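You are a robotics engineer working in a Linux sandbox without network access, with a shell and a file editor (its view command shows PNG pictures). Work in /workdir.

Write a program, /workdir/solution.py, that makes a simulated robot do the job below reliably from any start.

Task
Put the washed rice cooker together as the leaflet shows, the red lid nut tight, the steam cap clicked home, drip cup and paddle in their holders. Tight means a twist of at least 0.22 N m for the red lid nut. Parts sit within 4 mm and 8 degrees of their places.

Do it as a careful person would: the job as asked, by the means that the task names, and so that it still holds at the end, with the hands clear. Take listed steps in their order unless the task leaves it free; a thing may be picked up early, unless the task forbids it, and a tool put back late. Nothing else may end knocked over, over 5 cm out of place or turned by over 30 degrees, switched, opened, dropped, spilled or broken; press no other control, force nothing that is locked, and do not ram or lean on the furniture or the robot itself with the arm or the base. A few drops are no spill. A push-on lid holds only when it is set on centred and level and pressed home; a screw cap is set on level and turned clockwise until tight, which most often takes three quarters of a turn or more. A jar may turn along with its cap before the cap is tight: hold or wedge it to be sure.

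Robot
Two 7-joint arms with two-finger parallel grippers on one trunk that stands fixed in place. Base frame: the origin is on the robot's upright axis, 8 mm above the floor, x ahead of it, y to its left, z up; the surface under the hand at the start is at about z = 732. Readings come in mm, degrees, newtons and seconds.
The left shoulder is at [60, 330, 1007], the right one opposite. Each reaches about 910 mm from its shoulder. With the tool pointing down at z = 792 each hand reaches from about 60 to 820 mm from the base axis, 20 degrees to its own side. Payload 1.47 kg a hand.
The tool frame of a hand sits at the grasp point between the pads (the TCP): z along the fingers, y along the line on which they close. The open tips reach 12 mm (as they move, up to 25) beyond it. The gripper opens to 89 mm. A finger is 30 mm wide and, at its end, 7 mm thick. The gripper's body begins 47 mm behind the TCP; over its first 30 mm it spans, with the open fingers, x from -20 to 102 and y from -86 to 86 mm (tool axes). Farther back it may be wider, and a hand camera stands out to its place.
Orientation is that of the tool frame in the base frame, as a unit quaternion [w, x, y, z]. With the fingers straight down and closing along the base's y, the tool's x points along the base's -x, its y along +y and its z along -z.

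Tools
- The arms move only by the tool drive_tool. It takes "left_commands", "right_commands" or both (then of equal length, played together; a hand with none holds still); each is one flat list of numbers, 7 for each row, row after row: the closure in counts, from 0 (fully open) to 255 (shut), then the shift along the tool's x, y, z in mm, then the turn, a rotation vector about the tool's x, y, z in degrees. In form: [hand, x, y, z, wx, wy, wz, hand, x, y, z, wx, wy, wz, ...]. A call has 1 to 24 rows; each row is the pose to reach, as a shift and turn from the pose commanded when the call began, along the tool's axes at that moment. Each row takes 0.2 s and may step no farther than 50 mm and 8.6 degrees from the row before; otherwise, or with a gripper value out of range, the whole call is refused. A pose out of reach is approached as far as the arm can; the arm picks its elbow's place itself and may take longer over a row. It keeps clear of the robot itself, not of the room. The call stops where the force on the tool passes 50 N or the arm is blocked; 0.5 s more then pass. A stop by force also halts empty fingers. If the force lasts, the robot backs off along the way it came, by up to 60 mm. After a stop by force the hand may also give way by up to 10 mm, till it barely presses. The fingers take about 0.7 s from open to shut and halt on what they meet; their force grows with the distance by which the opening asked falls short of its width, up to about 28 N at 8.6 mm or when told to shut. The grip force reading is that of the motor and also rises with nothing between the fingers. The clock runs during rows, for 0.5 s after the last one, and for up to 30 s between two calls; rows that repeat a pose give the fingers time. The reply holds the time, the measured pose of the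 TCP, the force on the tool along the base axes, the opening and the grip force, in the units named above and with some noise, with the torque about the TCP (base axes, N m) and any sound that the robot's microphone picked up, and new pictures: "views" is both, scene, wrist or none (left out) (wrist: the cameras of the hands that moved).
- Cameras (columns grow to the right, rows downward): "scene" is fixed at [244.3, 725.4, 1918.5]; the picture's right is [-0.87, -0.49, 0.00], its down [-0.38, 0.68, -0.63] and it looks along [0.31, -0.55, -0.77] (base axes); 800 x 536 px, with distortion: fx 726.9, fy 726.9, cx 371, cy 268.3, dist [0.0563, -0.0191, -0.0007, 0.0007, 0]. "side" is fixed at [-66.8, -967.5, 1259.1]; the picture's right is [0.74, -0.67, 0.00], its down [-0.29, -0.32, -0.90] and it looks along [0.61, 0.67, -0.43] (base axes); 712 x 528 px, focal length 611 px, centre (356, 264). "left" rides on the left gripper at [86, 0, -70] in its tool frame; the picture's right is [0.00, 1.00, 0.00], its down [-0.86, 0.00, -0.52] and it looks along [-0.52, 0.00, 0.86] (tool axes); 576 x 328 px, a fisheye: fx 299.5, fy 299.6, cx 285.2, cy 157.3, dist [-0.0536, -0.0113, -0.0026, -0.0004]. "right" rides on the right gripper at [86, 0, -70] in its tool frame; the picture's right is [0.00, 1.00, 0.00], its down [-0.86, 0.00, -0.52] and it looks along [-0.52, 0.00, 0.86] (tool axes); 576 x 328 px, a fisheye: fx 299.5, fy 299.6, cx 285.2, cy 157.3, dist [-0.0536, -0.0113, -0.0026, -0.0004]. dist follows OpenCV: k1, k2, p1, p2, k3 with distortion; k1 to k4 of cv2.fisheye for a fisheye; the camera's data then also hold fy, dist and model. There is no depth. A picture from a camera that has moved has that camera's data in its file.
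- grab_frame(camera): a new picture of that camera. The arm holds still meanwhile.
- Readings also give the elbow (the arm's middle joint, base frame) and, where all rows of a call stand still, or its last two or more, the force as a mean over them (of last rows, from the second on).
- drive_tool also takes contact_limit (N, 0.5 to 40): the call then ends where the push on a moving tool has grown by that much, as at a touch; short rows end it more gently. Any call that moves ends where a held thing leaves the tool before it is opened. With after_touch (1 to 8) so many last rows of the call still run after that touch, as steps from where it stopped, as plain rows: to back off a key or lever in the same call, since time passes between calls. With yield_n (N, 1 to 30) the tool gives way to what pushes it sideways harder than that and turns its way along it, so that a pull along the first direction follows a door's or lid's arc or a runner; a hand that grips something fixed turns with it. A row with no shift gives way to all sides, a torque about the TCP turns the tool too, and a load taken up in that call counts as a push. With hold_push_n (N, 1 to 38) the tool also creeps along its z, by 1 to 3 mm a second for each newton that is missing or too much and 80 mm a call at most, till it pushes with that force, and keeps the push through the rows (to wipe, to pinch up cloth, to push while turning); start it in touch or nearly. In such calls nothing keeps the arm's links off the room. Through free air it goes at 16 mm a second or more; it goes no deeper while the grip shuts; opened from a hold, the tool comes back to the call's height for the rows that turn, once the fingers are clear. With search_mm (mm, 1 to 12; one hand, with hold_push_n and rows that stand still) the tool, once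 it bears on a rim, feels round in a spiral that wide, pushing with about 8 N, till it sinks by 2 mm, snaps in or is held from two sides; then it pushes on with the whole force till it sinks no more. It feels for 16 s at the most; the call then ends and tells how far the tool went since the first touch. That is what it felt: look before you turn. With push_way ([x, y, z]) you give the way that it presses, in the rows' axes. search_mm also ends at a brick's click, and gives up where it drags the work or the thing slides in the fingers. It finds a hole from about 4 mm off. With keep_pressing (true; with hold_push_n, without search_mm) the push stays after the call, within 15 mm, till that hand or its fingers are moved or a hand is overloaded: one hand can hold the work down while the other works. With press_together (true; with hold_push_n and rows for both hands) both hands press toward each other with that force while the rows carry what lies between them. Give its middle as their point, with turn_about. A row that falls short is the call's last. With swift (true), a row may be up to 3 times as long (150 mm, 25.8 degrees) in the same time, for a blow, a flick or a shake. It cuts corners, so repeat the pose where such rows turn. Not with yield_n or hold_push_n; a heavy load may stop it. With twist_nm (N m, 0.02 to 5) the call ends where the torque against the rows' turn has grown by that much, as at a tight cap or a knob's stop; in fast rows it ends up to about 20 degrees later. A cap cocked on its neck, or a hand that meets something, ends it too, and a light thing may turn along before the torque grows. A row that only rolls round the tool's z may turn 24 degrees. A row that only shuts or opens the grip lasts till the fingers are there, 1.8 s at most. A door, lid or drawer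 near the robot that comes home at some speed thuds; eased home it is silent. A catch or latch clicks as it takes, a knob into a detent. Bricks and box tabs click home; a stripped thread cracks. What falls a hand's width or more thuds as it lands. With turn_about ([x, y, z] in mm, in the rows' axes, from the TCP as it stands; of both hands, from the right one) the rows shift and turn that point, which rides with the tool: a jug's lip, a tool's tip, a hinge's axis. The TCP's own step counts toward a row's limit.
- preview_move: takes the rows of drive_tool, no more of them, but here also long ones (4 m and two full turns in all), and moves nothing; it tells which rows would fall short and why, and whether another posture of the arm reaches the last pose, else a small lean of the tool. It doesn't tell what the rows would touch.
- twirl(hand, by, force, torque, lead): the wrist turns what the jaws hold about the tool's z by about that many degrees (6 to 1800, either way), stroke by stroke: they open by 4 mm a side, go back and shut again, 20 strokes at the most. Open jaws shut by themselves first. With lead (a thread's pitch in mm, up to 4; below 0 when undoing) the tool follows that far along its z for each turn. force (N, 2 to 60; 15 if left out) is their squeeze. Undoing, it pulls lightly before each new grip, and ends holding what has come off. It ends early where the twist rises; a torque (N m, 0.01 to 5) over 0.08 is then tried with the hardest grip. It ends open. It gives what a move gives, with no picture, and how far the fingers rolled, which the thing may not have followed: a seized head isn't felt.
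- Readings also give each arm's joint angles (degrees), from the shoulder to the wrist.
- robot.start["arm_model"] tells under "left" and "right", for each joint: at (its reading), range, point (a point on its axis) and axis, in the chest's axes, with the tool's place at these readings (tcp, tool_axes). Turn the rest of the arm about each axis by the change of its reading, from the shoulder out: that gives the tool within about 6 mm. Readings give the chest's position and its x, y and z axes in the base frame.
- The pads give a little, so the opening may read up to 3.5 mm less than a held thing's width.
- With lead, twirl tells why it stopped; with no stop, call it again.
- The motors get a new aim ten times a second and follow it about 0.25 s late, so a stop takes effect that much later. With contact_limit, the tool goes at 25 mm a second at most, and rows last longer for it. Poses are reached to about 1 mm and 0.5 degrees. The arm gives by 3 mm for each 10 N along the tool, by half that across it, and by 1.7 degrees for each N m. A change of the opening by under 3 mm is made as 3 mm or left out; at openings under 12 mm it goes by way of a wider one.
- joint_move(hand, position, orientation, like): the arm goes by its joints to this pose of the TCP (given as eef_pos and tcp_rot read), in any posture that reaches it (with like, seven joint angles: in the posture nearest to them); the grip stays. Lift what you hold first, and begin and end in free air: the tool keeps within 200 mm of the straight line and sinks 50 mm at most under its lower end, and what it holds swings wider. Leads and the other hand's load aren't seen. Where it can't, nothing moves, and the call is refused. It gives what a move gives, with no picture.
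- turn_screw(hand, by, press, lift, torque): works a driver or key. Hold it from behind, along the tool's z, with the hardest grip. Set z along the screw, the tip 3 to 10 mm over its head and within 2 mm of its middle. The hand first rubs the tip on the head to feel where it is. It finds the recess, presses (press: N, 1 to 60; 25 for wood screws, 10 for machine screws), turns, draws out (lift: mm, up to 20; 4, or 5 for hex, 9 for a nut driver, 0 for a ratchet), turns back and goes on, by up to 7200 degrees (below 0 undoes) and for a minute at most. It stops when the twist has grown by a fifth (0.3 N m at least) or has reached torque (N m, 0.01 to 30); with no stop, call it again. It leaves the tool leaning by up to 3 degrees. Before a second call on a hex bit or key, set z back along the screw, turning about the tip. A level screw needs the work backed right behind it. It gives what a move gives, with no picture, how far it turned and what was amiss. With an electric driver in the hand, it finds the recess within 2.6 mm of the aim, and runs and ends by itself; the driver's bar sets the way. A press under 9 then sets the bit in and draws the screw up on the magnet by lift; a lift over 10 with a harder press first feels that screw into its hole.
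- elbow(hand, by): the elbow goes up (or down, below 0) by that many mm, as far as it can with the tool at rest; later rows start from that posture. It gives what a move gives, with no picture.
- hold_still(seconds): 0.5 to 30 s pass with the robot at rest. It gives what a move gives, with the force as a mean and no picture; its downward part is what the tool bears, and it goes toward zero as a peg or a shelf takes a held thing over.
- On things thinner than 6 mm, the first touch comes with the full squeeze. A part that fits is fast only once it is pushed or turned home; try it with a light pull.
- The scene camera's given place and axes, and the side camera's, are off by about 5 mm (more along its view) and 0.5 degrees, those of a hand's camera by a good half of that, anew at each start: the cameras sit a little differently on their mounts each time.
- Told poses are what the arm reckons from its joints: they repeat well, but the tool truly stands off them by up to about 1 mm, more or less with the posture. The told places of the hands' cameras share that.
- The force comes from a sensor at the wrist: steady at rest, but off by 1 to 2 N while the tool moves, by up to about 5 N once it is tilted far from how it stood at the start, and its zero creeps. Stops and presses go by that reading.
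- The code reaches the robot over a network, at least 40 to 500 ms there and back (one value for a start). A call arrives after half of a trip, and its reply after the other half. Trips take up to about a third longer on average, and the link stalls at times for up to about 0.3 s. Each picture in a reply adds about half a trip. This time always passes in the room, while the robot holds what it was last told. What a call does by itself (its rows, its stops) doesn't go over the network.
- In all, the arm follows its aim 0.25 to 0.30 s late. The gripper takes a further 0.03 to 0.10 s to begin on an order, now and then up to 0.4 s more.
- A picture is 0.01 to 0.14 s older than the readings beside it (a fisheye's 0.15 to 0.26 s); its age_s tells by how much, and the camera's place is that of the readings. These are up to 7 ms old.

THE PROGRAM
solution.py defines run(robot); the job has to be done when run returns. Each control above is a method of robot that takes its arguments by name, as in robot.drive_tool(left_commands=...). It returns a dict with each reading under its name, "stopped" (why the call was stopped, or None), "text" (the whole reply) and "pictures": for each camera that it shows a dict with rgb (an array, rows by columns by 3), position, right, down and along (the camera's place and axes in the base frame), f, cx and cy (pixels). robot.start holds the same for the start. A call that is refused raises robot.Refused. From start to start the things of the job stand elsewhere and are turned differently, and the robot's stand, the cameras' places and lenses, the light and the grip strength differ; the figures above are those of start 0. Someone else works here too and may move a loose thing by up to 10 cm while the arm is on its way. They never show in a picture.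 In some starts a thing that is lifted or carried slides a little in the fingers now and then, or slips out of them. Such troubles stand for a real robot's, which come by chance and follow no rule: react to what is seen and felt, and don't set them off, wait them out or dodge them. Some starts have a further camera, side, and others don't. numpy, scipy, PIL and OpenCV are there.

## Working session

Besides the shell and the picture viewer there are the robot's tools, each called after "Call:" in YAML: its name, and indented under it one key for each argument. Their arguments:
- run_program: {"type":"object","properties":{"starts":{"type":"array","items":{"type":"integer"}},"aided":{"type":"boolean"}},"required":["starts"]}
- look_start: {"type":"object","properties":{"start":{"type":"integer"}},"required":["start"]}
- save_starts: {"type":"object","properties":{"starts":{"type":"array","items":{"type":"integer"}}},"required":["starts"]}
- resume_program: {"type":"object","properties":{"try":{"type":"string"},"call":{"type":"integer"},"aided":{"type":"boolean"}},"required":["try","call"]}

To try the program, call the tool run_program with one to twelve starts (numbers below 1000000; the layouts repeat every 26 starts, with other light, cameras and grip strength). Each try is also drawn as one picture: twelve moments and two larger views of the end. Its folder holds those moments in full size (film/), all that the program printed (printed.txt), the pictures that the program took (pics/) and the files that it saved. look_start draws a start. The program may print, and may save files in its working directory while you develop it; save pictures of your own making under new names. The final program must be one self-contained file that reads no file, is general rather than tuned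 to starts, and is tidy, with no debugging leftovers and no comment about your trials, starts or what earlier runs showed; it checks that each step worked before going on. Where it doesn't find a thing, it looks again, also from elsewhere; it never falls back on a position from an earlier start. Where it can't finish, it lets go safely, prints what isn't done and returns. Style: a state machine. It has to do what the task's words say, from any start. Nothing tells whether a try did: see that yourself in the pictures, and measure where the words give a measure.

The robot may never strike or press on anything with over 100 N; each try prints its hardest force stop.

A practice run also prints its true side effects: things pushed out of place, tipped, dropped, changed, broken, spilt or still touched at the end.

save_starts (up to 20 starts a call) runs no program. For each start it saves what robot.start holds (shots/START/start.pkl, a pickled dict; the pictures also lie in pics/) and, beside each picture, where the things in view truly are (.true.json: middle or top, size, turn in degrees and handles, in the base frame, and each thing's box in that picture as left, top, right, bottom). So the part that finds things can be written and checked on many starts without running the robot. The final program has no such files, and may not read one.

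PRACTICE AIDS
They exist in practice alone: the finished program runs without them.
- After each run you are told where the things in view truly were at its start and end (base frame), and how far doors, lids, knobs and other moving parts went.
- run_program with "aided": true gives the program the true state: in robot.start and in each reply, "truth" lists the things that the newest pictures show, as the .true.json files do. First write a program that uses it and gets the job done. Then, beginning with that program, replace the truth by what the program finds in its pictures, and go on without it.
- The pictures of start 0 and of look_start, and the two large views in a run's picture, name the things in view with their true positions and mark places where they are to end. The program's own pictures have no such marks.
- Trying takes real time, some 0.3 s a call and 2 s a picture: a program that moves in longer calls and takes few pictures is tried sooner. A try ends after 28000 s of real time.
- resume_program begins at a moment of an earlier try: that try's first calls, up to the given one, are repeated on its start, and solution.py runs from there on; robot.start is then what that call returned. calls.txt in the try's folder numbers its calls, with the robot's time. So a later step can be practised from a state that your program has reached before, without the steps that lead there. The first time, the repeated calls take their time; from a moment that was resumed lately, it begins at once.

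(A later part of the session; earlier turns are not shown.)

```bash
cd /workdir; cat src/f_job*
```

```text
# ---------------------------------------------------------------- the job

ATTEMPTS = 8
FAR, NEAR = 360, 230
PLAIN = .62
TIGHT = .31
PITCH = 1.25
STROKE = 240
NUT_OPENING = 55
OFF_CENTRE, PADDLE_OFF_CENTRE = 2.4, 3.2
PADDLE_PLAY, PADDLE_LEAN, PADDLE_PRESS = 2, .9, .7
OVERVIEW = {'left': [(140, 45), (140, 20), (400, 20), (400, 45)],
            'right': [(-180, 45), (-180, 20), (-480, 20), (-480, 45)]}
TABLE_TOUR = [(x, y) for y in (-660, -420, -180, 60, 300, 540) for x in (500, 800)]
PECKS = sorted(grid((3.9, 1.3), (3.9, 1.3), 0, 0, 0, 0), key=lambda peck: math.hypot(*peck))
TWISTS = [(0, 0, 0, 0, 0, angle) for angle in (.8, -.8, 1.6, -1.6)]
PROUD = {'nut': 4.5, 'cap': 1.5}
PRESS_TIPS = {lean: vec(-15 * (lean > 0), 0, tip_reach(0)) for lean in (0, 20, 35, 50)}
PROBE_TIPS = {lean: vec(-10, OPEN / 2 + 3.5, tip_reach(OPEN) - 5) for lean in (32, 45, 60)}
RECENTRE = {'gasket': 'insert', 'weight': 'lid', 'paddle': 'paddle', 'cup': 'lid'}


class Job:
    """The state machine. Each state is a method that returns the next state."""

    def __init__(self, robot):
        self.robot = robot
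        self.arms = {side: Arm(robot, side) for side in ('left', 'right')}
        self.arm = self.arms['left']
        self.world = World()
        self.planner = Planner(self.world, {side: arm.chain for side, arm in self.arms.items()})
        self.mounts = {}
        self.todo, self.done, self.on_block = list(ORDER), [], set(ON_BLOCK)
        self.failures, self.failed_moves, self.doubt_cup = 0, [], False
        self.move = self.held = self.goal = self.rounds = None

    def run(self):
        state = self.survey
        while state:
            try:
                state = state()
            except (Trouble, self.robot.Refused) as trouble:
                print('Trouble:', trouble)
                self.failures += 1
                state = self.recover if self.failures < ATTEMPTS + 3 else None
        if self.todo:
            print('Not done:', ', '.join(KIT[name].label for name in self.todo))

    @property
    def name(self):
        return self.todo[0]

    @property
    def part(self):
        return KIT[self.name]

    # ------------------------------------------------------------ states: finding things

    def survey(self):
        """Looks over the whole table with both hands."""
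        views = []
        for side, arm in self.arms.items():
            pictures = []
            for y, lean in OVERVIEW[side]:
                self.travel(arm, shifted(tool(0, lean), (500 + 4 * lean, y, 1080)))
                pictures.append((arm.picture(), arm.pose))
            self.mounts[side], _ = camera_mount(pictures)
            views += [View(picture, hand, arm.width, self.mounts[side]) for picture, hand in pictures]
        self.world.take_stock(views)
        return self.look_again

    def look_again(self):
        """Takes closer looks for as long as something is missing."""
        for first in range(0, len(TABLE_TOUR), 2):
            if self.world.poses.keys() < KIT.keys():
                self.world.take_stock([view for place in TABLE_TOUR[first:first + 2]
                                       for view in self.looks_at(vec(*place, self.world.table), 2)])
        missing = [KIT[name].label for name in KIT if name not in self.world.poses]
        if missing:
            print('Not found:', ', '.join(missing))
            return self.finish
        self.planner.mark_table()
        return self.plan

    def search(self):
        """Looks for a part that is not where it was: first round its last place, then all over the table."""
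        world, name, part = self.world, self.name, self.part
        last = vec(*world.poses[name][:2, 3], world.table)
        world.let_fall(name)
        tour = sorted((vec(*place, world.table) for place in TABLE_TOUR), key=lambda place: norm(place - last))
        for place in [last] + tour:
            views = list(self.looks_at(place, 3))
            world.follow('body', self.done, views)
            world.follow('block', self.on_block, views)
            if self.stands_at(shifted(world.seat_of(name), PROUD.get(name, 0) * UP), place, views):
                return self.inspect if name in self.done else self.secure
            if name in ON_BLOCK and self.stands_at(world.poses['block'] @ part.on_block, place, views):
                self.on_block.add(name)
                return self.plan
            pose, merit = world.find_fallen(name, views, place, 230)
            if merit > SURE - .1 and part.rests:
                centre = part.centre(pose)
                pose, merit = world.find_fallen(name, list(self.looks_at(centre, 3, NEAR)), centre, 35)
            if merit > SURE:
                world.poses[name], self.doubt_cup = pose, name == 'cup'
                return self.plan
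        print('Not found:', self.part.label)
        return self.finish

    # ------------------------------------------------------------ states: moving a part

    def plan(self):
        if not self.todo:
            return self.finish
        self.move = self.planner.next_move(self.name, self.world.seat_of(self.name), self.failed_moves)
        self.use(self.move.side)
        return self.approach

    def approach(self):
        """Hovers over the part and sees exactly where it is."""
        arm, pick = self.arm, self.move.pick
        hand = pick.pose @ self.move.grip.pose
        hovers = [shifted(hand, 45 * way_off(hand) - back * hand[:3, 2]) for back in (25, 0)]
        arm.fingers(OPEN)
        self.travel(arm, hovers[np.isinf(arm.chain.solve(hovers, pick.joints)[1]).argmin()], pick.joints)
        spread = IN_PLACE if self.name in (*self.on_block, *self.done) else ON_TABLE
        view = self.look()
        pose, share = self.world.track(self.name, [view], pick.pose, spread, self.part.level(pick.pose))
        if self.world.certainty(self.name, [view], pose, share) < .42:
            raise Trouble('the %s is not where it was' % self.part.label)
        self.world.poses[self.name] = pose
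        return self.probe_cup if self.doubt_cup and self.move.kind == 'seat' and tilt_of(pose) < 10 else self.grasp

    def probe_cup(self):
        """The cup looks much the same on any narrow side, so after a fall a finger's corner feels for its mouth."""
        hand = self.point_at(47.5, OPEN, PROBE_TIPS, 13)
        self.arm.sink(hand, 3, 1.5)
        self.doubt_cup = (self.arm.pose - hand)[2, 3] > 3.5
        self.arm.glide(shifted(hand, 35 * UP), 10)
        return self.turn_cup if self.doubt_cup else self.plan

    def turn_cup(self):
        """Takes the cup's next narrow side for its mouth."""
        self.world.poses['cup'] = self.world.poses['cup'] @ CUP_TURNS[1]
        self.failures += 1
        return self.plan if self.failures < ATTEMPTS else self.finish

    def grasp(self):
        arm, grip, pose = self.arm, self.move.grip, self.world.poses[self.name]
        hand, hold = pose @ grip.pose, grip.hold
        up, feel = way_off(hand), hold.touch is not None and tilt_of(pose @ inv(hold.rest)) < 5
        arm.fingers(grip.opening)
        arm.reach(shifted(hand, 32 * up), PAD)
        if arm.sink(shifted(hand, 3 * feel * up), 4, up=up):
            if (arm.pose - hand)[:3, 3] @ up > 3 + 3 * feel:
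                raise Trouble('the fingers met something on their way to the %s' % self.part.label)
            arm.nudge(1.5 * up)
        elif not feel:
            arm.settle(hand, PAD)
        if feel:
            arm.sink(shifted(hand, -5 * UP), 3, 1)
            arm.nudge(hold.touch * UP)
        arm.fingers(0)
        if not (-4.5 < arm.width - hold.width < 3 if hold.seats else 5 < arm.width < grip.opening - 3):
            raise Trouble('the fingers did not close on the %s' % self.part.label)
        self.held = inv(arm.pose) @ pose
        for either in self.arms.values():
            either.heard = ''
        if self.name in self.done:
            return self.poise if self.name == 'paddle' else self.recentre
        return self.lift

    def lift(self):
        """Raises the part; on the table, it is first drawn clear of anything that overhangs it or pokes through it."""
        arm, part, pose = self.arm, self.part, self.world.poses[self.name]
        up = way_off(arm.pose)
        slides = self.name == 'gasket' or tilt_of(pose @ inv(self.move.grip.hold.rest)) < 5
        if slides and self.name not in self.on_block and apply(pose, part.hull)[:, 2].min() < self.world.table + 6:
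            aside = self.planner.way_up(self.name, pose @ part.slant, up)
            self.rock(shifted(pose @ part.slant, aside), 2)
        arm.nudge(50 * up, 4)
        self.check_hold()
        return self.carry

    def carry(self):
        part, move = self.part, self.move
        self.goal = move.put.pose
        self.rounds = [PECKS[:1], PECKS[:1] + TWISTS * bool(part.points_at) + PECKS[1:9], PECKS[:1] + PECKS[9:21]]
        self.travel(self.arm, self.hand_for(self.goal @ part.slant, move.hover), move.put.joints)
        self.check_hold()
        self.on_block.discard(self.name)
        return self.align if move.kind == 'seat' else self.set_down

    def set_down(self):
        """Rests the part on the table."""
        arm, slant = self.arm, self.part.slant
        if not arm.sink(self.hand_for(self.goal @ slant, 4), 3):
            arm.sink(self.hand_for(self.goal, -30), 3, 1.5)
        if tilt_of(slant):
            self.rock(arm.pose @ self.held @ inv(slant), 1, contact_limit=5)
        self.check_hold()
        self.world.poses[self.name] = shifted(self.goal, (arm.pose @ self.held - self.goal)[:3, 3] * (1, 1, 0))
        self.let_go()
        if self.failures >= ATTEMPTS:
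            return self.finish
        return self.plan if self.move.kind == 'relay' and self.move.grip.hold.cost < ASKEW else self.search

    def align(self):
        """Sees the part and its seat in one picture, and brings the part over the seat."""
        arm, part = self.arm, self.part
        for _ in range(4):
            view = self.look()
            self.check_hold()
            self.see_held(view)
            self.see_cooker([view], part.host)
            self.goal = self.world.nearest_seat(self.name) @ self.move.cant
            hover = self.hand_for(self.goal @ part.slant, np.clip(self.height(), part.entry + 14, part.entry + 30))
            if norm((hover - arm.pose)[:3, 3]) < 5 and norm(turn_of(inv(hover) @ arm.pose)) < 3:
                break
            arm.glide(hover, 5, 2)
            arm.check_way()
        return self.lower

    def lower(self):
        """Lowers the part into its seat. Where it stays on the rim, looks anew and feels round a few times."""
        arm, entry, slant, proud = self.arm, self.part.entry, self.part.slant, PROUD.get(self.name, 0)
        above = entry + 4
        for peck in self.rounds.pop(0):
            goal = varied(self.goal, [peck])[0]
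            arm.reach(self.hand_for(goal @ slant, above), self.held[:3, 3])
            landed = (tilt_of(slant) > 0 and not self.tip_in(goal)) or self.slide_in(goal)
            self.check_hold()
            if landed and self.height() < proud + self.tips_clear() + 3.5 + tilt_of(slant) / 2:
                return self.poise if self.name == 'paddle' else self.release
            if not landed:
                break
            if not tilt_of(slant):
                above = self.height() + 3
        self.rock(goal @ slant, max(entry + 14, above + 5))
        if not self.rounds:
            raise Trouble('the %s does not go into its seat' % self.part.label)
        return self.align

    def recentre(self):
        """Slides a part that has crept aside back to the middle of its seat."""
        self.goal = self.world.centred(self.name)
        self.arm.reach(self.hand_for(self.goal, 0), self.held[:3, 3])
        return self.release

    def poise(self):
        """The paddle does not stand by itself, so it is laid against a wall of its holder, all but upright."""
        seat, mouth = self.world.nearest_seat('paddle'), frame(self.part.entry * UP)
        now = inv(seat) @ self.arm.pose @ self.held
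        if self.name in self.done:
            side, wall = np.sign(now[0, 2]), (now @ mouth)[0, 3]
        else:
            side = np.sign((seat - self.world.poses['body'])[:3, 3] @ seat[:3, 0])
            wall = PADDLE_PLAY * side
        self.goal = varied(seat, [(wall, 0, now[2, 3], 0, side * PADDLE_LEAN, 0)], mouth)[0]
        pressed = varied(self.goal, [(0, 0, 0, 0, -side * PADDLE_PRESS, 0)], frame(apply(inv(self.held), PAD)))[0]
        self.arm.nudge(1.5 * UP)
        self.arm.reach(self.hand_for(pressed, 1), PAD)
        return self.release

    def release(self):
        self.world.poses[self.name] = shifted(self.goal @ inv(self.move.cant), PROUD.get(self.name, 0) * UP)
        self.let_go()
        return self.inspect if self.name in self.done else self.check

    def check(self):
        """Sees whether the part sits where it should."""
        views = itertools.chain([self.look()], self.looks_at(self.part.centre(self.goal), 2, NEAR))
        if not any(self.see_cooker([view], self.name) for view in views):
            raise Trouble('the %s is not in its seat' % self.part.label)
        return self.secure

    def secure(self):
        return {'nut': self.take_nut, 'cap': self.press_cap}.get(self.name, self.advance)

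    def advance(self):
        print('The %s is in place.' % self.part.label)
        self.done.append(self.todo.pop(0))
        self.failures, self.failed_moves = 0, []
        if self.done[-1] in RECENTRE:
            self.todo.insert(0, RECENTRE[self.done[-1]])
            return self.inspect
        return self.plan

    def inspect(self):
        """Sees whether a part with play has stayed near enough to the middle of its seat."""
        poses, name = self.world.poses, self.name
        if name == 'paddle':
            views, allowed = self.looks_at(apply(poses[name], 70 * UP), 3, 280), PADDLE_OFF_CENTRE
        else:
            views, allowed = self.looks_at(KIT['body'].centre(poses['body']), 1, 310), OFF_CENTRE
        if not self.see_cooker(list(views), name) and self.failures < 2:
            raise Trouble('the %s has left its seat' % self.part.label)
        off = apply(self.world.centred(name) - poses[name], self.part.hull[:, 2].max() / 2 * UP)
        if norm(off[:2]) > allowed and self.failures < 3:
            self.failures += 1
        else:
            self.todo.pop(0)
            self.failures = 0
        return self.plan

    # ------------------------------------------------------------ states: nut and cap

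    def take_nut(self):
        """Sets the nearer hand round the nut. It comes in leaning, which needs less reach than upright."""
        nut = self.world.poses['nut'][:3, 3]
        self.use(min(self.arms, key=lambda side: norm(nut - self.arms[side].chain.shoulder)))
        arm = self.arm
        arm.fingers(NUT_OPENING)
        self.travel(arm, self.at_nut(nut + 35 * UP, 12))
        arm.reach(self.at_nut(nut + 26 * UP, 8), PAD)
        if arm.sink(self.at_nut(nut, 8), 4):
            raise Trouble('the fingers met something on their way to the nut')
        arm.glide(self.at_nut(nut, 0))
        return self.run_down

    def run_down(self):
        """Turns the nut in long strokes until it meets resistance."""
        for _ in range(10):
            self.regrip_nut(STROKE / 2)
            if not self.arm.screw(STROKE, 10, PITCH, twist_nm=.15):
                return self.tighten
        raise Trouble('the nut does not take')

    def tighten(self):
        """Turns the nut in small steps until the wrist reads enough torque."""
        arm = self.arm
        idle = self.regrip_nut(0)
        for _ in range(40):
            arm.screw(2, 10, PITCH)
            if arm.torque[2] - idle > TIGHT:
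                return self.leave_nut
        return self.run_down

    def leave_nut(self):
        arm, poses = self.arm, self.world.poses
        arm.fingers(NUT_OPENING)
        nut = vec(*arm.aim[:2, 3], self.world.seat_of('nut')[2, 3])
        arm.screw(turn_of(inv(arm.aim) @ self.at_nut(nut, 0))[2], 23)
        arm.glide(self.at_nut(nut + 30 * UP, 10), 10)
        arm.glide(self.at_nut(nut + 60 * UP, 25))
        poses['nut'] = frame(nut)
        view = self.look()
        self.see_cooker([view], 'lid')
        self.see_cooker([view], 'nut')
        return self.advance

    def press_cap(self):
        """Presses the cap with the shut fingertips, ever harder, until it is heard to snap."""
        hand = self.point_at(26, 0, PRESS_TIPS, 6)
        arm, idle = self.arm, self.arm.force
        arm.sink(shifted(hand, -10 * UP), 4, 2)
        for _ in range(18):
            load = arm.force - idle
            if self.snapped() or load[2] > 42 or not arm.nudge(load * (.5, .5, 0) - 3.5 * UP):
                break
        arm.glide(shifted(hand, 35 * UP), 10)
        if not self.snapped():
            raise Trouble('the steam cap did not click')
        self.world.poses['cap'] = self.world.seat_of('cap')
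        return self.advance

    # ------------------------------------------------------------ states: trouble and end

    def recover(self):
        """Frees the hand after trouble, and goes on to look for the part."""
        arm = self.arm
        self.failed_moves += [self.move] * bool(self.move)
        if self.held is not None:
            self.world.poses[self.name] = arm.pose @ self.held
            if arm.width > 3:
                return self.put_aside
        self.held = None
        if arm.closure == 255:
            arm.fingers(max(self.move.grip.opening, arm.width + 10))
        arm.nudge(45 * UP, 10)
        if not self.todo or self.failures >= ATTEMPTS:
            return self.finish
        return self.survey if self.planner.area is None else self.search

    def put_aside(self):
        """Takes the part to a free spot; if that has failed already, sets it down on what is under it."""
        if self.move.kind == 'aside':
            pose = self.world.poses[self.name] @ inv(self.part.slant)
            self.goal = shifted(pose, (self.world.table - apply(pose, self.part.hull)[:, 2].min()) * UP)
            return self.set_down
        self.move = self.planner.way_out(self.name, self.move)
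        self.arm.nudge(10 * UP, 5)
        return self.carry

    def finish(self):
        for arm in self.arms.values():
            self.park(arm)

    # ------------------------------------------------------------ helpers

    def travel(self, arm, goal, seed=None):
        """Takes the arm to goal. A load is ferried gently, unless the wrist would pass through its straight posture."""
        joints, strain = arm.chain.solve([goal], seed)
        if not np.isfinite(strain[0]):
            raise Trouble('a pose is out of the %s arm\'s reach' % arm.side)
        load = (self.name, self.held) if self.held is not None and arm is self.arm else None
        gentle = bool(load) and min(arm.joints[5], joints[0, 5]) > STRAIGHT_WRIST
        for start, end in self.planner.route(arm, goal, joints[0], load, gentle):
            if not gentle:
                arm.swing(*end)
            elif unit((start[0] - end[0])[:3, 3])[2] > .7:
                arm.ferry(start, end, contact_limit=8)
            else:
                arm.ferry(start, end)

    def park(self, arm):
        outward = np.sign(arm.chain.shoulder[1])
        goal = shifted(tool(20 * outward, 20), (400, 460 * outward, 1080))
        if norm((goal - arm.pose)[:3, 3]) > 10:
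            self.travel(arm, goal)

    def use(self, side):
        """Makes this the working arm, with the other one out of its way."""
        for arm in self.arms.values():
            if arm.side != side:
                self.park(arm)
        self.arm = self.arms[side]

    def look(self):
        return View(self.arm.picture(), self.arm.pose, self.arm.width, self.mounts[self.arm.side])

    def looks_at(self, place, count, distance=FAR):
        """Yields up to count views of the place from above, each from elsewhere."""
        for side, pose, joints in self.planner.viewpoints(place, distance, self.todo[:1])[:count]:
            self.use(side)
            self.travel(self.arm, pose, joints)
            self.arm.fingers(OPEN)
            yield self.look()

    def sight(self, name, pose, views, least):
        """How surely the views show a thing about at pose; where that is more than least, notes its place."""
        world = self.world
        if not views:
            return 0
        if name == 'paddle':
            pose, share = world.hunt(name, views, varied(pose, grid(0, 0, 0, 0, (8, 2), 0)), LEANING, frame(), 5)
        else:
            pose, share = world.track(name, views, pose, ON_TABLE if name == 'insert' else IN_PLACE)
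        if name == 'pin' and not world.fills(name, views, pose):  # the red ring round its hole looks alike
            return 0
        if name == self.name and not self.part.rests and world.is_cocked(name, views, pose, share):
            return 0
        certainty = world.certainty(name, views, pose, share)
        if certainty > least:
            world.poses[name] = pose
        return certainty

    def stands_at(self, pose, place, views):
        """Whether the views of a place plainly show the part at a pose near it."""
        return norm((pose[:3, 3] - place)[:2]) < 200 and self.sight(self.name, pose, views, PLAIN) > PLAIN

    def see_cooker(self, views, name):
        """Places the cooker as the views see it, then one of its parts on it; tells whether that part was seen."""
        poses = self.world.poses
        before = poses['body']
        hidden = sum(map(len, self.world.shown('body', before, views))) < 23
        body = 0 if hidden else self.sight('body', before, views, SURE)
        self.world.move(self.done, poses['body'] @ inv(before))
        part = body if name == 'body' else self.sight(name, poses[name], views, SURE)
        if not hidden and max(body, part) < .15:
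            raise Trouble('the %s is not where it should be' % KIT[name].label)
        return part > SURE

    def see_held(self, view):
        """Sees how the part sits in the fingers; it may have slid down, drooped or swivelled."""
        world, prior = self.world, view.hand @ self.held
        pose, share = world.track(self.name, [view], prior, IN_HAND, inv(self.held) @ frame(PAD))
        pivot = inv(prior) @ frame(apply(view.hand, PAD), (0, 0, bearing(view.hand[:3, 1]) - 90))
        droop = abs(self.held[1, 3]) > 30 and (18, 6)
        for doubtful, middle, spans in ((.8, -9, (0, 0, (6, 4), droop, 0, 0)),
                                        (.5, 14, (not droop and (10, 10), 0, (28, 14), droop, (24, 12), 0))):
            if share < doubtful:
                guesses = varied(shifted(prior, middle * UP), grid(*spans), pivot)
                slid, better = world.hunt(self.name, [view], guesses, SLID, pivot, 14)
                pose, share = (slid, better) if better > share + .2 else (pose, share)
        if share < .42:
            raise Trouble('the %s does not sit in the fingers as it should' % self.part.label)
        self.held, world.poses[self.name] = inv(view.hand) @ pose, pose

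    def point_at(self, height, opening, tips, above):
        """Brings one of the tips to that much above a height on the part's axis; gives the hand's pose down there."""
        place = apply(self.world.poses[self.name], height * UP)
        side, hand, tip = self.planner.poke(self.name, place, self.arm.side, opening, tips)
        self.use(side)
        self.arm.fingers(opening)
        self.travel(self.arm, shifted(hand, 35 * UP))
        self.arm.reach(shifted(hand, above * UP), tip)
        return hand

    def snapped(self):
        return any('snap' in arm.heard for arm in self.arms.values())

    def hand_for(self, pose, above):
        return shifted(pose, above * UP) @ inv(self.held)

    def height(self):
        """How far the held part is above its goal."""
        return (self.arm.pose @ self.held - self.goal)[2, 3]

    def check_hold(self):
        if self.arm.width < 3:
            raise Trouble('the %s slipped out of the fingers' % self.part.label)

    def let_go(self):
        self.arm.fingers(self.move.grip.opening)
        self.held = None
        self.arm.nudge(48 * UP, 10)

    def rock(self, pose, above, **options):
        """Eases the part to that much above pose, its low edge on a straight line; tells whether it got there."""
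        hull = self.part.hull
        edge = apply(self.held, hull[apply(self.part.slant, hull)[:, 2].argmin()])
        return self.arm.glide(self.hand_for(pose, above), 5, 1.2, edge, **options)

    def tip_in(self, goal):
        """Dips the low edge of a slanted part into its seat and levels it on the way down; tells whether it got in."""
        arm, part = self.arm, self.part
        return not arm.sink(self.hand_for(goal @ part.slant, part.entry - 4), 3, 2) \
            and self.rock(goal, part.entry - 40, contact_limit=6)

    def slide_in(self, goal):
        """Feels the part straight down towards goal; tells whether it got as far as it can go."""
        arm, entry, proud = self.arm, self.part.entry, PROUD.get(self.name, 0)
        if self.tips_clear():
            arm.sink(self.hand_for(goal, self.tips_clear() + 1.5), 3, 1.5)
            return True
        landed = any(arm.sink(self.hand_for(goal, depth), 3, stride) for depth, stride in
                     ((entry - 4, 2), (proud + 3, 4), (proud - 12, 1.2)) if depth < self.height())
        if proud + 2 < self.height() < entry - 2.5:
            arm.sink(self.hand_for(goal, proud - 1), 7, 1.5)
        return landed

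    def tips_clear(self):
        """How high the gasket has to stay for the fingertips under its flange to keep off the pot's rim."""
        tips = apply(inv(self.held), [(x, 0, tip_reach(self.arm.width)) for x in (-15, 15)])
        return max(self.part.entry - tips[:, 2].min(), 2) if self.name == 'gasket' else 0

    def at_nut(self, foot, lean):
        """The hand's pose with its pads beside a nut that stands at foot."""
        hand = shifted(tool(bearing(foot - self.arm.chain.shoulder), lean), foot + 14 * UP)
        return hand @ frame(-PAD)

    def regrip_nut(self, back):
        """Opens, unwinds the wrist by whole flats to about back and shuts; gives the open hand's torque reading."""
        arm = self.arm
        arm.fingers(NUT_OPENING)
        arm.screw(-60 * round((arm.chain.roll_sense * arm.joints[6] + back) / 60), 23)
        place = (*self.world.poses['body'][:2, 3], self.world.seat_of('nut')[2, 3] + 30)
        arm.reach(shifted(tool(bearing(arm.pose[:3, 0]), 0), place), PAD)
        idle = arm.torque[2]
        arm.fingers(0)
        if abs(arm.width - KIT['nut'].holds[0].width) > 5:
            raise Trouble('the fingers did not close on the nut')
        return idle


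def run(robot):
    Job(robot).run()
```

```bash
cd /workdir; cat src/c_vision.py
```

```text
# ---------------------------------------------------------------- seeing

TABLE_ABOUT = 732
SURE = .52
FLAT_TOPS = ('block', 'lid')
ON_TABLE = (3, 3, .7, 0, 0, 3)
IN_PLACE = (1.5, 1.5, .7, 0, 0, 1)
IN_HAND = (2, .5, 2, 1.5, 3, 1.5)
LEANING = (1.5, 1.5, .7, 0, 3, 1)
SLID = (3, .5, 4, 3, 3, 1.5)
SEARCHED = (9, 9, 1, 0, 0, 9)
PROPPED = (9, 9, 12, 9, 9, 9)
COCKED = (2, 2, 3, 3, 3, 1)
STRAIGHT_CUP = Box((-24.2, 24.2), (-10.2, 10.2), (1, 47), 3.3, ways=(2,))
STEEP = [spin(turn) @ tipped(tilt, 0, 0) for tilt in (48, 72) for turn in range(0, 360, 20)]


class View:
    """A picture from a hand's fisheye camera, with maps of its edges and colours."""

    def __init__(self, picture, hand, opening, mount):
        told = frame(picture['position'], turn_of(np.transpose([picture[k] for k in ('right', 'down', 'along')])))
        self.pose, self.hand = told @ mount, hand
        self.focal, self.centre = vec(picture['f'], picture['fy']), vec(picture['cx'], picture['cy'])
        self.bend = np.r_[picture['dist'][::-1], 1]
        rgb = picture['rgb'].astype(np.float32)
        self.light = cv2.GaussianBlur((rgb / 255) ** 2.2, (0, 0), .6)
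        self.log = np.log(cv2.GaussianBlur(rgb, (0, 0), .9) + 12)
        gx, gy = (cv2.Sobel(self.log, cv2.CV_32F, *way, scale=1 / 8) for way in ((1, 0), (0, 1)))
        xx, yy, xy = (gx * gx).mean(2), (gy * gy).mean(2), (gx * gy).mean(2)
        self.grain = cv2.GaussianBlur(np.dstack([xx - yy, 2 * xy]) / (xx + yy + .035 ** 2)[..., None], (0, 0), .8)
        rows, columns = np.indices(rgb.shape[:2])
        self.clear = (np.hypot(columns - self.centre[0], rows - self.centre[1]) < .98 * self.focal[0]).astype(np.uint8)
        self.clear[:3] = self.clear[-14:] = self.clear[:, :3] = self.clear[:, -3:] = 0
        for box in finger_boxes(opening) if opening is not None else ():
            self.blot(self.clear, apply(hand, box.outline()))
        warmth = cv2.blur(self.log @ WARMER, (5, 5))
        self.bare = np.clip(1.9 - warmth + np.percentile(warmth[self.clear > 0], 25), .25, 1)

    def project(self, points):
        local = (points - self.pose[:3, 3]) @ self.pose[:3, :3]
        r = np.hypot(local[..., 0], local[..., 1]) + 1e-9
        angle = np.minimum(np.arctan2(r, local[..., 2]), 1.35)
        return local[..., :2] * (angle * np.polyval(self.bend, angle ** 2) / r)[..., None] * self.focal + self.centre

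    def blot(self, mask, points, value=0):
        cv2.fillConvexPoly(mask, cv2.convexHull(self.project(points).round().astype(np.int32)), value)

    def overlooks(self, places, steepness=.68):
        """Whether the camera looks down on each place steeply enough."""
        return unit(self.pose[:3, 3] - places)[..., 2] > steepness

    def faces(self, place):
        return unit(place - self.pose[:3, 3]) @ self.pose[:3, 2] > .35

    def shows(self, place):
        return self.overlooks(place, .45) and self.lookup(self.clear, self.project(place))

    def lookup(self, image, pixels):
        index = np.clip(pixels + .5, 0, vec(*image.shape[1::-1]) - 1).astype(np.int32)
        return image[index[..., 1], index[..., 0]]

    def trace(self, poses, edges):
        """Pixels and normals in the picture of edges placed at each of the poses."""
        turn = poses[:, :3, :3].transpose(0, 2, 1)
        points = edges[:, :3] @ turn + poses[:, None, :3, 3]
        pixels = self.project(points)
        return pixels, unit(self.project(points + .2 * edges[:, 3:] @ turn) - pixels)[..., ::-1] * (-1, 1)

    def snap(self, pixels, normals, reach):
        """How far along each normal the nearest strong edge lies; nan where there is none."""
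        steps = np.arange(-reach - 1, reach + 1.1, .5)
        line = pixels[:, None] + normals[:, None] * steps[:, None]
        along = normals[:, None, ::-1] * (-1, 1)
        profile = sum(cv2.remap(self.light, (line + k * along).astype(np.float32), None, cv2.INTER_CUBIC)
                      for k in (-1.2, 0, 1.2)).clip(0) / 3
        slope = norm(profile[:, 2:] - profile[:, :-2])
        shade = np.log(profile ** (1 / 2.2) + .08)
        contrast = norm(shade[:, 4:] - shade[:, :-4])
        before, here, after = slope[:, :-2], slope[:, 1:-1], slope[:, 2:]
        free = self.lookup(self.clear, line) > 0
        peak = (here >= before) & (here > after) & (contrast > .07) & free[:, 4:] & free[:, :-4]
        merit = peak * np.sqrt(contrast) * np.exp(-.8 * (steps[2:-2] / reach) ** 2)
        offset = steps[2:-2] + .25 * (before - after) / np.minimum(before - 2 * here + after, -1e-9)
        best = np.arange(len(pixels)), merit.argmax(1)
        return np.where(peak[best], offset[best], np.nan)


class Patch:
    """A view's pixels round a centre, and how far each of them has the colours of a part."""

    def __init__(self, view, part, centre):
        width = 2 * part.radius + 26
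        size = int(min(width / .7, 220))
        self.view, self.part = view, part
        self.zoom = size * norm(centre - view.pose[:3, 3]) / (view.focal[0] * width)
        self.offset = size / 2 - self.zoom * view.project(centre)
        mask, log = (cv2.warpAffine(image, np.c_[self.zoom * np.eye(2), self.offset], (size, size))
                     for image in (view.clear, view.log))
        self.mask = mask > 0
        self.ends = np.cumsum([len(solid.outline()) for solid in part.solids])[:-1]
        self.colours = []
        for blob in part.blobs if self.mask.any() else ():
            values = log[self.mask] @ blob.colour
            ground, peak = np.percentile(values, (35, 96))
            self.colours.append(np.clip((values - ground) / max(peak - ground, 1.1) * 4 - 1.8, 0, 1))

    def overlap(self, pose):
        """How many pixels lie both in the part's silhouette and its colours, and how many in either or are hidden."""
        corners = self.view.project(apply(pose, self.part.hull)) * self.zoom + self.offset
        outlines = [cv2.convexHull(points) for points in np.split(corners.round().astype(np.int32), self.ends)]
        counts = np.zeros(2)
        for blob, colour in zip(self.part.blobs, self.colours):
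            shape = np.zeros(self.mask.shape, np.uint8)
            for outline in outlines[blob.first:]:
                cv2.fillConvexPoly(shape, outline, 1)
            seen = shape[self.mask]
            counts += colour @ seen * vec(1, -1) + (0, colour.sum() + .6 * seen.sum() + .4 * shape.sum())
        return counts


def resemblance(patches, pose):
    both, either = sum(patch.overlap(pose) for patch in patches)
    return both / (either + 1)


def climb(patches, pose, steps):
    """Shifts and turns a part by the steps (6 sizes, base axes) for as long as its silhouettes fit better."""
    best, steps = resemblance(patches, pose), np.diag(steps)[np.flatnonzero(steps)]
    for _ in range(6):
        before = best
        for step in np.r_[steps, -steps]:
            trial = varied(pose, [step], patches[0].part.level(pose))[0]
            pose, best = best_fit([(pose, best), (trial, resemblance(patches, trial))])
        if best == before:
            break
    return pose, best


def agreement(views, edges, poses):
    """For each pose, how well the edges (one array for each view) lie on edges of the pictures."""
    total, seen = np.zeros(len(poses)), np.zeros(len(poses))
    for view, lines in zip(views, edges):
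        pixels, normals = view.trace(poses, lines)
        grain, clear = view.lookup(view.grain, pixels), view.lookup(view.clear, pixels)
        x, y = normals[..., 0], normals[..., 1]
        total += (clear * (grain[..., 0] * (x * x - y * y) + grain[..., 1] * 2 * x * y)).sum(1)
        seen += clear.sum(1)
    return total / np.maximum(seen, .6 * max(map(len, edges)) + 1)


def varied(pose, changes, pivot=frame()):
    """The pose shifted and turned by each row (x, y, z, turn about x, y, z) of changes, in its frame pivot."""
    changes = np.array(changes, float)
    steps = np.tile(np.eye(4), (len(changes), 1, 1))
    steps[:, :3, :3], steps[:, :3, 3] = rotation(changes[:, 3:]), changes[:, :3]
    return pose @ pivot @ steps @ inv(pivot)


def grid(*spans):
    """All combinations of values; each span is (limit, step), or 0 for a value that stays 0."""
    return list(itertools.product(*(np.arange(-span[0], span[0] + 1e-6, span[1]) if span else [0] for span in spans)))


def sweep(views, edges, pose, changes, pivot=frame()):
    poses = varied(pose, changes, pivot)
    scores = [agreement(views, edges, some) for some in np.array_split(poses, 1 + len(poses) // 2000)]
    return poses[np.concatenate(scores).argmax()]


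def fit(views, edges, guess, spread, prior=None, pivot=frame(), reaches=(4, 3, 2, 2)):
    """Refines a pose on the pictures' edges, with spread (6 sigmas) round prior. Gives it and its share of hits."""
    pose, prior = guess, guess if prior is None else prior
    stiffness = 1 / np.square(np.maximum(spread, 1e-3))
    for reach in reaches:
        probes = varied(pose, np.r_[np.zeros((1, 6)), .01 * np.eye(6)], pivot)
        slopes, offsets = [], []
        for view, lines in zip(views, edges):
            pixels, normals = view.trace(probes, lines)
            clear = view.lookup(view.clear, pixels[0]) > 0
            if clear.any():
                slopes.append(((pixels[1:] - pixels[0]) * normals[0]).sum(2).T[clear] / .01)
                offsets.append(view.snap(pixels[0, clear], normals[0, clear], reach))
        if not offsets:
            return guess, 0
        slopes, offsets = np.vstack(slopes), np.nan_to_num(np.concatenate(offsets), nan=1e3)
        away, step = inv(prior @ pivot) @ pose @ pivot, np.zeros(6)
        for scale in np.geomspace(reach, reach / 2.2, 6):
            weights = 1 / (1 + ((offsets - slopes @ step) / scale) ** 2) ** 2
            step = np.linalg.solve(slopes.T @ (slopes * weights[:, None]) + np.diag(stiffness),
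                                   slopes.T @ (weights * offsets) - stiffness * np.r_[away[:3, 3], turn_of(away)])
        pose = varied(pose, [step], pivot)[0]
    return pose, (abs(offsets - slopes @ step) < 1).sum() / max(len(offsets), .35 * max(map(len, edges)), 10)


def best_fit(fits):
    return max(fits, key=lambda found: found[1])


def camera_mount(pictures):
    """How the camera really sits against its told place, from (picture, hand pose) pairs with open fingers."""
    views = [View(picture, hand, None, frame()) for picture, hand in pictures]
    for view in views:
        view.pose = inv(view.hand) @ view.pose
    edges = [np.vstack([line.edges() for line in OPEN_FINGERS])] * len(views)
    guesses = varied(frame(), grid((9, .75), (9, .75), (6, 2), 0, 0, 0))
    seen, share = best_fit(fit(views, edges, guess, (5, 5, 5, .3, .3, .3), frame(), frame(CAMERA_AT))
                           for guess in guesses[np.argsort(-agreement(views, edges, guesses))[:4]])
    return inv(views[0].pose) @ inv(seen) @ views[0].pose, share


class World:
    """Where the table and the things are believed to be."""

    def __init__(self):
        self.table = TABLE_ABOUT
        self.poses = {}

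    def gap(self, points, skip=(), extra=None):
        """Distance of each point from the nearest thing."""
        gap = np.full(points.shape[:-1], 150.0)
        for name, pose in {**self.poses, **(extra or {})}.items():
            near = norm(points - pose[:3, 3]) < 260
            if name not in skip and near.any():
                local = apply(inv(pose), points[near])
                gap[near] = np.min([gap[near]] + [solid.distance(local) for solid in KIT[name].solids], 0)
        return gap

    def edges(self, name, pose, views):
        """For each view, those of the thing's marks that nothing hides."""
        return [self.visible(name, pose, view.pose[:3, 3]) for view in views]

    def shown(self, name, pose, views):
        """For each view, those of the thing's marks that are in its picture."""
        return [lines[view.lookup(view.clear, view.project(apply(pose, lines[:, :3]))) > 0]
                for view, lines in zip(views, self.edges(name, pose, views))]

    def certainty(self, name, views, pose, share):
        """How sure a fit is: its hits count as far as the pictures' edges also run the way of the marks."""
        return math.sqrt(1.2 * share * max(agreement(views, self.shown(name, pose, views), pose[None])[0], 0))

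    def visible(self, name, pose, eye):
        marks = [*KIT[name].marks, *KIT[name].underside * (tilt_of(pose) > 30)]
        lines = np.vstack([mark.edges(apply(inv(pose), eye)) for mark in marks])
        return lines[self.in_sight(apply(pose, lines[:, :3]), eye, extra={name: pose})]

    def in_sight(self, points, eye, skip=(), extra=None):
        rays = points[..., None, :] + unit(eye - points)[..., None, :] * np.linspace(2.5, 5, 50).cumsum()[:, None]
        return self.gap(rays, skip, extra).min(-1) > -.3

    def track(self, name, views, prior, spread, pivot=frame()):
        """Fits a thing that is expected near prior; a fit farther off wins only where it is clearly better."""
        edges = self.edges(name, prior, views)
        near, share = fit(views, edges, prior, spread, prior, pivot)
        loosest = np.argsort(spread[:3])[1:]
        guess = sweep(views, edges, prior, grid(*(i in loosest and (3 * spread[i], .7) for i in range(6))), pivot)
        far, better = fit(views, self.edges(name, guess, views), guess, spread, prior, pivot)
        return (far, better) if better > share + .08 else (near, share)

    def hunt(self, name, views, guesses, spread, pivot, reach):
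        """The best fit of a thing that may be up to reach pixels off any of the guesses."""
        reaches = np.geomspace(reach, 2, 5).round()
        rough = [(*fit(views, self.edges(name, guess, views), guess, spread, guess, pivot, reaches), guess)
                 for guess in guesses]
        return best_fit(fit(views, self.edges(name, pose, views), pose, spread, guess, pivot)
                        for pose, _, guess in sorted(rough, key=lambda found: -found[1])[:6])

    def follow(self, name, riders, views):
        """Finds a thing in the views again if it was shoved aside, and moves its riders along with it."""
        old = self.poses[name]
        views = [view for view in views if view.shows(KIT[name].centre(old))]
        if len(views) > 1 and self.track(name, views, old, ON_TABLE)[1] < .45:
            edges = [lines[::1 + len(lines) // 50] for lines in self.edges(name, old, views[:1])]
            guess = sweep(views[:1], edges, old, grid((105, 3), (105, 3), 0, 0, 0, (44, 4)))
            pose, share = self.hunt(name, views, varied(guess, grid(0, 0, 0, 0, 0, (40, 8))), SEARCHED, frame(), 8)
            if share > .6:
                self.move([name, *riders], pose @ inv(old))

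    def move(self, names, change):
        self.poses.update({name: change @ self.poses[name] for name in names})

    def let_fall(self, name):
        """Takes a lost part to be over whatever is under its last place, as high as it could stick up."""
        part, place = KIT[name], self.poses[name][:2, 3]
        for height in range(250, 0, -10):
            self.poses[name] = frame((*place, self.table + height)) @ part.attitudes()[0]
            if self.leeway(apply(self.poses[name], part.hull), name).min() < part.radius / 2:
                break

    def places(self, around=(680, -70), reach=(350, 750), height=0):
        return vec(*around[:2], self.table + height) + grid((reach[0], 7), (reach[1], 7), 0)

    def uncovered(self, view, name, plain=(), margin=0):
        """The view without the pixels that show known things, but for this one and the flat tops of the plain ones."""
        mask, rest = np.ones_like(view.clear), copy.copy(view)
        for other in KIT:
            if other != name and other in self.poses and view.faces(self.poses[other][:3, 3]):
                for i, solid in enumerate(KIT[other].solids):
                    view.blot(mask, apply(self.poses[other], solid.outline()), int(other in plain and i < 2))
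        rest.clear = view.clear * cv2.erode(mask, np.ones((2 * margin + 1,) * 2))
        return rest

    def likeness(self, name, views, centres, on_table, spokes):
        """For each centre, how well the colours along the spokes round it suit the thing."""
        total, seen, blobs = np.zeros(len(centres)), np.zeros(len(centres)), KIT[name].blobs
        for view in views:
            near = view.overlooks(centres, .68 if on_table else .45)
            for blob in blobs:
                inner, outer = (view.project(centres[near, None] + r * spokes) for r in (blob.inner, blob.outer))
                clear, image = view.lookup(view.clear, inner) * view.lookup(view.clear, outer), view.log @ blob.colour
                excess = np.clip(view.lookup(image, inner) - view.lookup(image, outer), -.5 * on_table, 1)
                total[near] += (clear * excess * (view.lookup(view.bare, outer) if on_table else 1)).sum(1)
                seen[near] += clear.sum(1)
        return total / np.maximum(seen, (10 if on_table else 20) * len(blobs))

    def candidates(self, name, views, centres, on_table, lean=frame()):
        """The few centres, clear of the other things, at which the colours best suit the thing at this lean."""
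        spokes, found = apply(lean, Ring(1, 0).edges()[:, :3]), []
        scores = self.likeness(name, views, centres, on_table, spokes)
        for _ in range(40):
            if scores.max(initial=0) < .27 or len(found) == 5:
                break
            centre, score = centres[scores.argmax()], scores.max()
            scores[norm(centres - centre) < 25] = 0
            low = vec(*centre[:2], min(centre[2], self.table + 20)) if on_table else centre
            if self.gap(low + .8 * KIT[name].blobs[0].inner * spokes, (name,)).min() > 0:
                found.append((centre, score))
        return found

    def find(self, name, views, places, leeway=1):
        """The pose in which the thing stands upright at one of the places, and how sure that is."""
        part, fits = KIT[name], [(None, 0)]
        middle, spread = frame(part.middle * UP), (9, 9, leeway, 0, 0, 9)
        circular = isinstance(part.marks[0], Ring)
        outline = part.marks[0].edges() if circular else World().visible(name, frame(), 1e4 * UP)
        span = (min(.6 * (part.blobs[0].outer - part.blobs[0].inner), 27.5), 2.5)
        changes = grid(span, span, leeway > 4 and (leeway, 4), 0, 0, not circular and (180, 6))
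        bare = [self.uncovered(view, name) for view in views]
        for centre, score in self.candidates(name, bare, places + part.middle * UP, True):
            if math.sqrt(score) < best_fit(fits)[1]:
                break
            near = [view for view in views if view.overlooks(centre)]
            pose = sweep(near, [outline] * len(near), frame(centre) @ inv(middle), changes)
            pose, _ = fit(near, [outline] * len(near), pose, spread)
            guesses = [self.aligned(name, near, pose)] if circular else [pose, pose @ spin(90)]
            pose, share = self.hunt(name, near, guesses, spread, middle, 4)
            fits.append((pose, share * math.sqrt(score)))
        return best_fit(fits)

    def aligned(self, name, views, pose):
        """A thing with a round outline at pose, turned about its axis so that its other marks fit as well."""
        part = KIT[name]
        if part.turns == ROUND or not isinstance(part.marks[0], Ring):
            return pose
        marks = np.vstack([mark.edges(1e4 * UP) for mark in part.marks[1:]])
        return sweep(views, [marks] * len(views), pose, grid(0, 0, 0, 0, 0, (180, 1)))

    def find_fallen(self, name, views, around, reach):
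        """The pose of a part that lies near around in any way, and how sure that is."""
        part = KIT[name]
        step = 7 + part.blobs[0].inner / 20
        centres = vec(*around[:2], self.table + 108) + grid((reach, step), (reach, step), (102, step))
        centres = centres[self.leeway(centres, name) < part.radius]
        if part.rests:
            pose, merit = self.find_tumbled(name, views, centres)
            if name == 'cup' and merit > 0 and abs(pose[2, 1]) > .9:
                above = [view for view in views if view.shows(part.centre(pose))]
                pose = max(pose @ CUP_TURNS, key=lambda turned: self.flare(above, turned))
            return pose, merit
        fits = [self.find(name, views, self.places(around, (reach, reach)))]
        for leans in ([frame()], STEEP):
            if best_fit(fits)[1] < .7:
                pose, merit = self.find_propped(name, views, centres, step, leans)
                fits.append((pose, merit - .1))
                centres = centres[self.gap(centres, (name,)) < part.radius / 2]
        return best_fit(fits)

    def leeway(self, points, name):
        """Distance of each point from the table or the nearest thing but this one."""
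        return np.minimum(self.gap(points, (name,)), points[..., 2] - self.table)

    def unsettled(self, name, pose):
        """How far a part at pose would float above what is under it, or sink into it."""
        return abs(self.leeway(apply(pose, KIT[name].hull), name).min())

    def find_tumbled(self, name, views, centres):
        """The pose of a small part near one of the centres, by its silhouettes and edges, and how sure that is."""
        part, fits = KIT[name], [(None, 0)]
        views = [self.uncovered(view, name, FLAT_TOPS * (name != 'cup'), 3) for view in views]  # all three are pale
        for centre, _ in self.candidates(name, views, centres, False):
            near = [view for view in views if view.shows(centre) and self.in_sight(centre, view.pose[:3, 3], (name,))]
            patches = [Patch(view, part, centre) for view in near]
            rough = [climb(patches, shifted(pose, centre - part.centre(pose)), (3, 3, 3, 0, 0, 0))
                     for pose in part.attitudes() * (len(near) > 1)]
            for pose, _ in sorted(rough, key=lambda found: -found[1])[:10]:
                for steps, doubt in (((1.5, 1.5, 1.5, 0, 0, 6), 0), ((1.5, 1.5, 1.5, 6, 6, 6), .07)):
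                    pose, _ = climb(patches, pose, steps)
                    edges = self.edges(name, pose, near)
                    pose, _ = fit(near, edges, pose, 2 * vec(*steps), pivot=part.level(pose), reaches=(5, 4, 3, 2, 2))
                    merit = math.sqrt(resemblance(patches, pose) * max(agreement(near, edges, pose[None])[0], 0) * 1.6)
                    fits.append((pose, merit - doubt - np.clip(.015 * (self.unsettled(name, pose) - 2), 0, .15)))
        return best_fit(fits)

    def fills(self, name, views, pose):
        """Whether a part's silhouettes at pose have its colours."""
        part = KIT[name]
        return resemblance([Patch(self.uncovered(view, name, FLAT_TOPS, 3), part, part.centre(pose))
                            for view in views], pose) > .42

    def is_cocked(self, name, views, pose, share):
        """Whether a wide part with this share of hits fits clearly better when it is allowed to tilt."""
        tilted, better = fit(views, self.edges(name, pose, views), pose, COCKED, pivot=KIT[name].level(pose))
        return tilt_of(tilted) > 1.4 and better > share + .1

    def flare(self, views, pose):
        """How far the outline of a cup that lies flat widens towards the end that is its mouth at pose."""
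        total = 0
        for view in views:
            for side in np.split(STRAIGHT_CUP.edges(apply(inv(pose), view.pose[:3, 3])), 2):
                (pixels,), (normals,) = view.trace(pose[None], side)
                outward = np.sign(normals[0] @ (pixels[0] - view.project(KIT['cup'].centre(pose))))
                offsets = outward * view.snap(pixels, normals, 4)
                total += np.median(np.nan_to_num(offsets[::-1] - offsets)[:len(side) // 3])
        return total

    def find_propped(self, name, views, centres, step, leans):
        """The pose of a large round part that lies on or against others at about one of the leans, and its merit."""
        part, fits = KIT[name], [(None, 0)]
        middle, span = frame(part.middle * UP), (1.6 * step, .4 * step)
        attitudes = [spin(turn) @ tipped(tilt, part.middle, 0) for tilt in (-35, -10, 22) for turn in range(0, 360, 24)]
        rough = [(shifted(lean, centre), score) for lean in leans
                 for centre, score in self.candidates(name, views, centres, False, lean)]
        over_seat = part.centre(self.seat_of(name)) + step * UP
        hunch = [(frame(over_seat), 1)] if sum(bool(view.shows(over_seat)) for view in views) > 1 else []
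        for about, score in sorted(rough, key=lambda found: -found[1])[:3] + hunch:
            near, guesses = [view for view in views if view.overlooks(about[:3, 3], .45)], []
            edges = [part.marks[0].edges()] * len(near)
            for pose in about @ attitudes:
                pose = sweep(near, edges, pose, grid(span, span, span, 0, 0, 0))
                guesses.append(fit(near, edges, pose, PROPPED, pivot=middle, reaches=(8, 5, 3, 2)))
            guesses.sort(key=lambda found: -found[1])
            pose, share = self.hunt(name, near, [self.aligned(name, near, pose) for pose, _ in guesses[:8]],
                                    PROPPED, middle, 4)
            if self.unsettled(name, pose) < 9 and self.gap(apply(pose, [part.hull.mean(0)]), (name,))[0] > 0:
                details = [lines[abs(norm(lines[:, :2]) - part.marks[0].radius) > 3]
                           for lines in self.shown(name, pose, near)]  # the outlines of these parts are much alike
                _, detail = fit(near, details, pose, np.zeros(6), reaches=(2,))
                fits.append((pose, math.sqrt(share * detail * min(1, 2 * score))))
        return best_fit(fits)

    def find_block(self, views):
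        """The block hardly stands out from the table, so it is found from the red pin in it."""
        home = KIT['pin'].on_block
        pin, _ = self.find('pin', views, self.places(height=home[2, 3]))
        if pin is None:
            return None, 0
        near = [view for view in views if view.overlooks(pin[:3, 3])]
        outline = [KIT['block'].marks[0].edges()] * len(near)
        pose = sweep(near, outline, pin @ inv(home), grid((2, 2), (2, 2), 0, 0, 0, (180, 2)), home)
        return fit(near, outline, pose, (9, 9, 1, 0, 0, 9))

    def set_block(self, pose, names):
        self.poses['block'] = pose
        self.poses.update({name: pose @ KIT[name].on_block for name in names})

    def take_stock(self, views):
        """Looks for the things that are not known yet; the first of them also gives the table's height."""
        for name in SEARCH_ORDER:
            if name not in self.poses:
                pose, merit = self.find_block(views) if name == 'block' else \
                    self.find(name, views, self.places(), leeway=3 if self.poses else 24)
                if merit > SURE:
                    self.poses[name] = pose
                    self.table = np.median([self.poses[known][2, 3] for known in SEARCH_ORDER if known in self.poses])
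                    if name == 'block':
                        self.set_block(pose, ON_BLOCK)
        for name in self.poses.keys() & SEARCH_ORDER:
            self.poses[name][2, 3] = self.table

    def seat_of(self, name):
        """Where the part belongs. Parts with play in their host are drawn towards the body's axis."""
        part, body = KIT[name], self.poses['body']
        seat = self.poses[part.host] @ part.seat
        if part.host in ('pot', 'gasket'):
            seat[:2, 3] = (seat[:2, 3] + body[:2, 3]) / 2
        if part.points_at:
            return frame(seat[:3, 3], (0, 0, bearing(apply(body, part.points_at) - seat[:3, 3])))
        return seat

    def nearest_seat(self, name):
        """Of the ways in which the part fits its seat, the one that takes the least turning."""
        part, pose, seat = KIT[name], self.poses[name], self.seat_of(name)
        if part.turns == ROUND:
            return frame(seat[:3, 3], (0, 0, bearing(pose[:3, 0])))
        return min((seat @ spin(turn) for turn in part.turns), key=lambda turned: norm(turn_of(inv(pose) @ turned)))

    def centred(self, name):
        """The middle of the play that a seated part has."""
        pose = self.poses[name]
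        if KIT[name].host == 'body':
            return self.nearest_seat(name)
        return shifted(pose, (self.poses['body'] - pose)[:3, 3] * (1, 1, 0))
```

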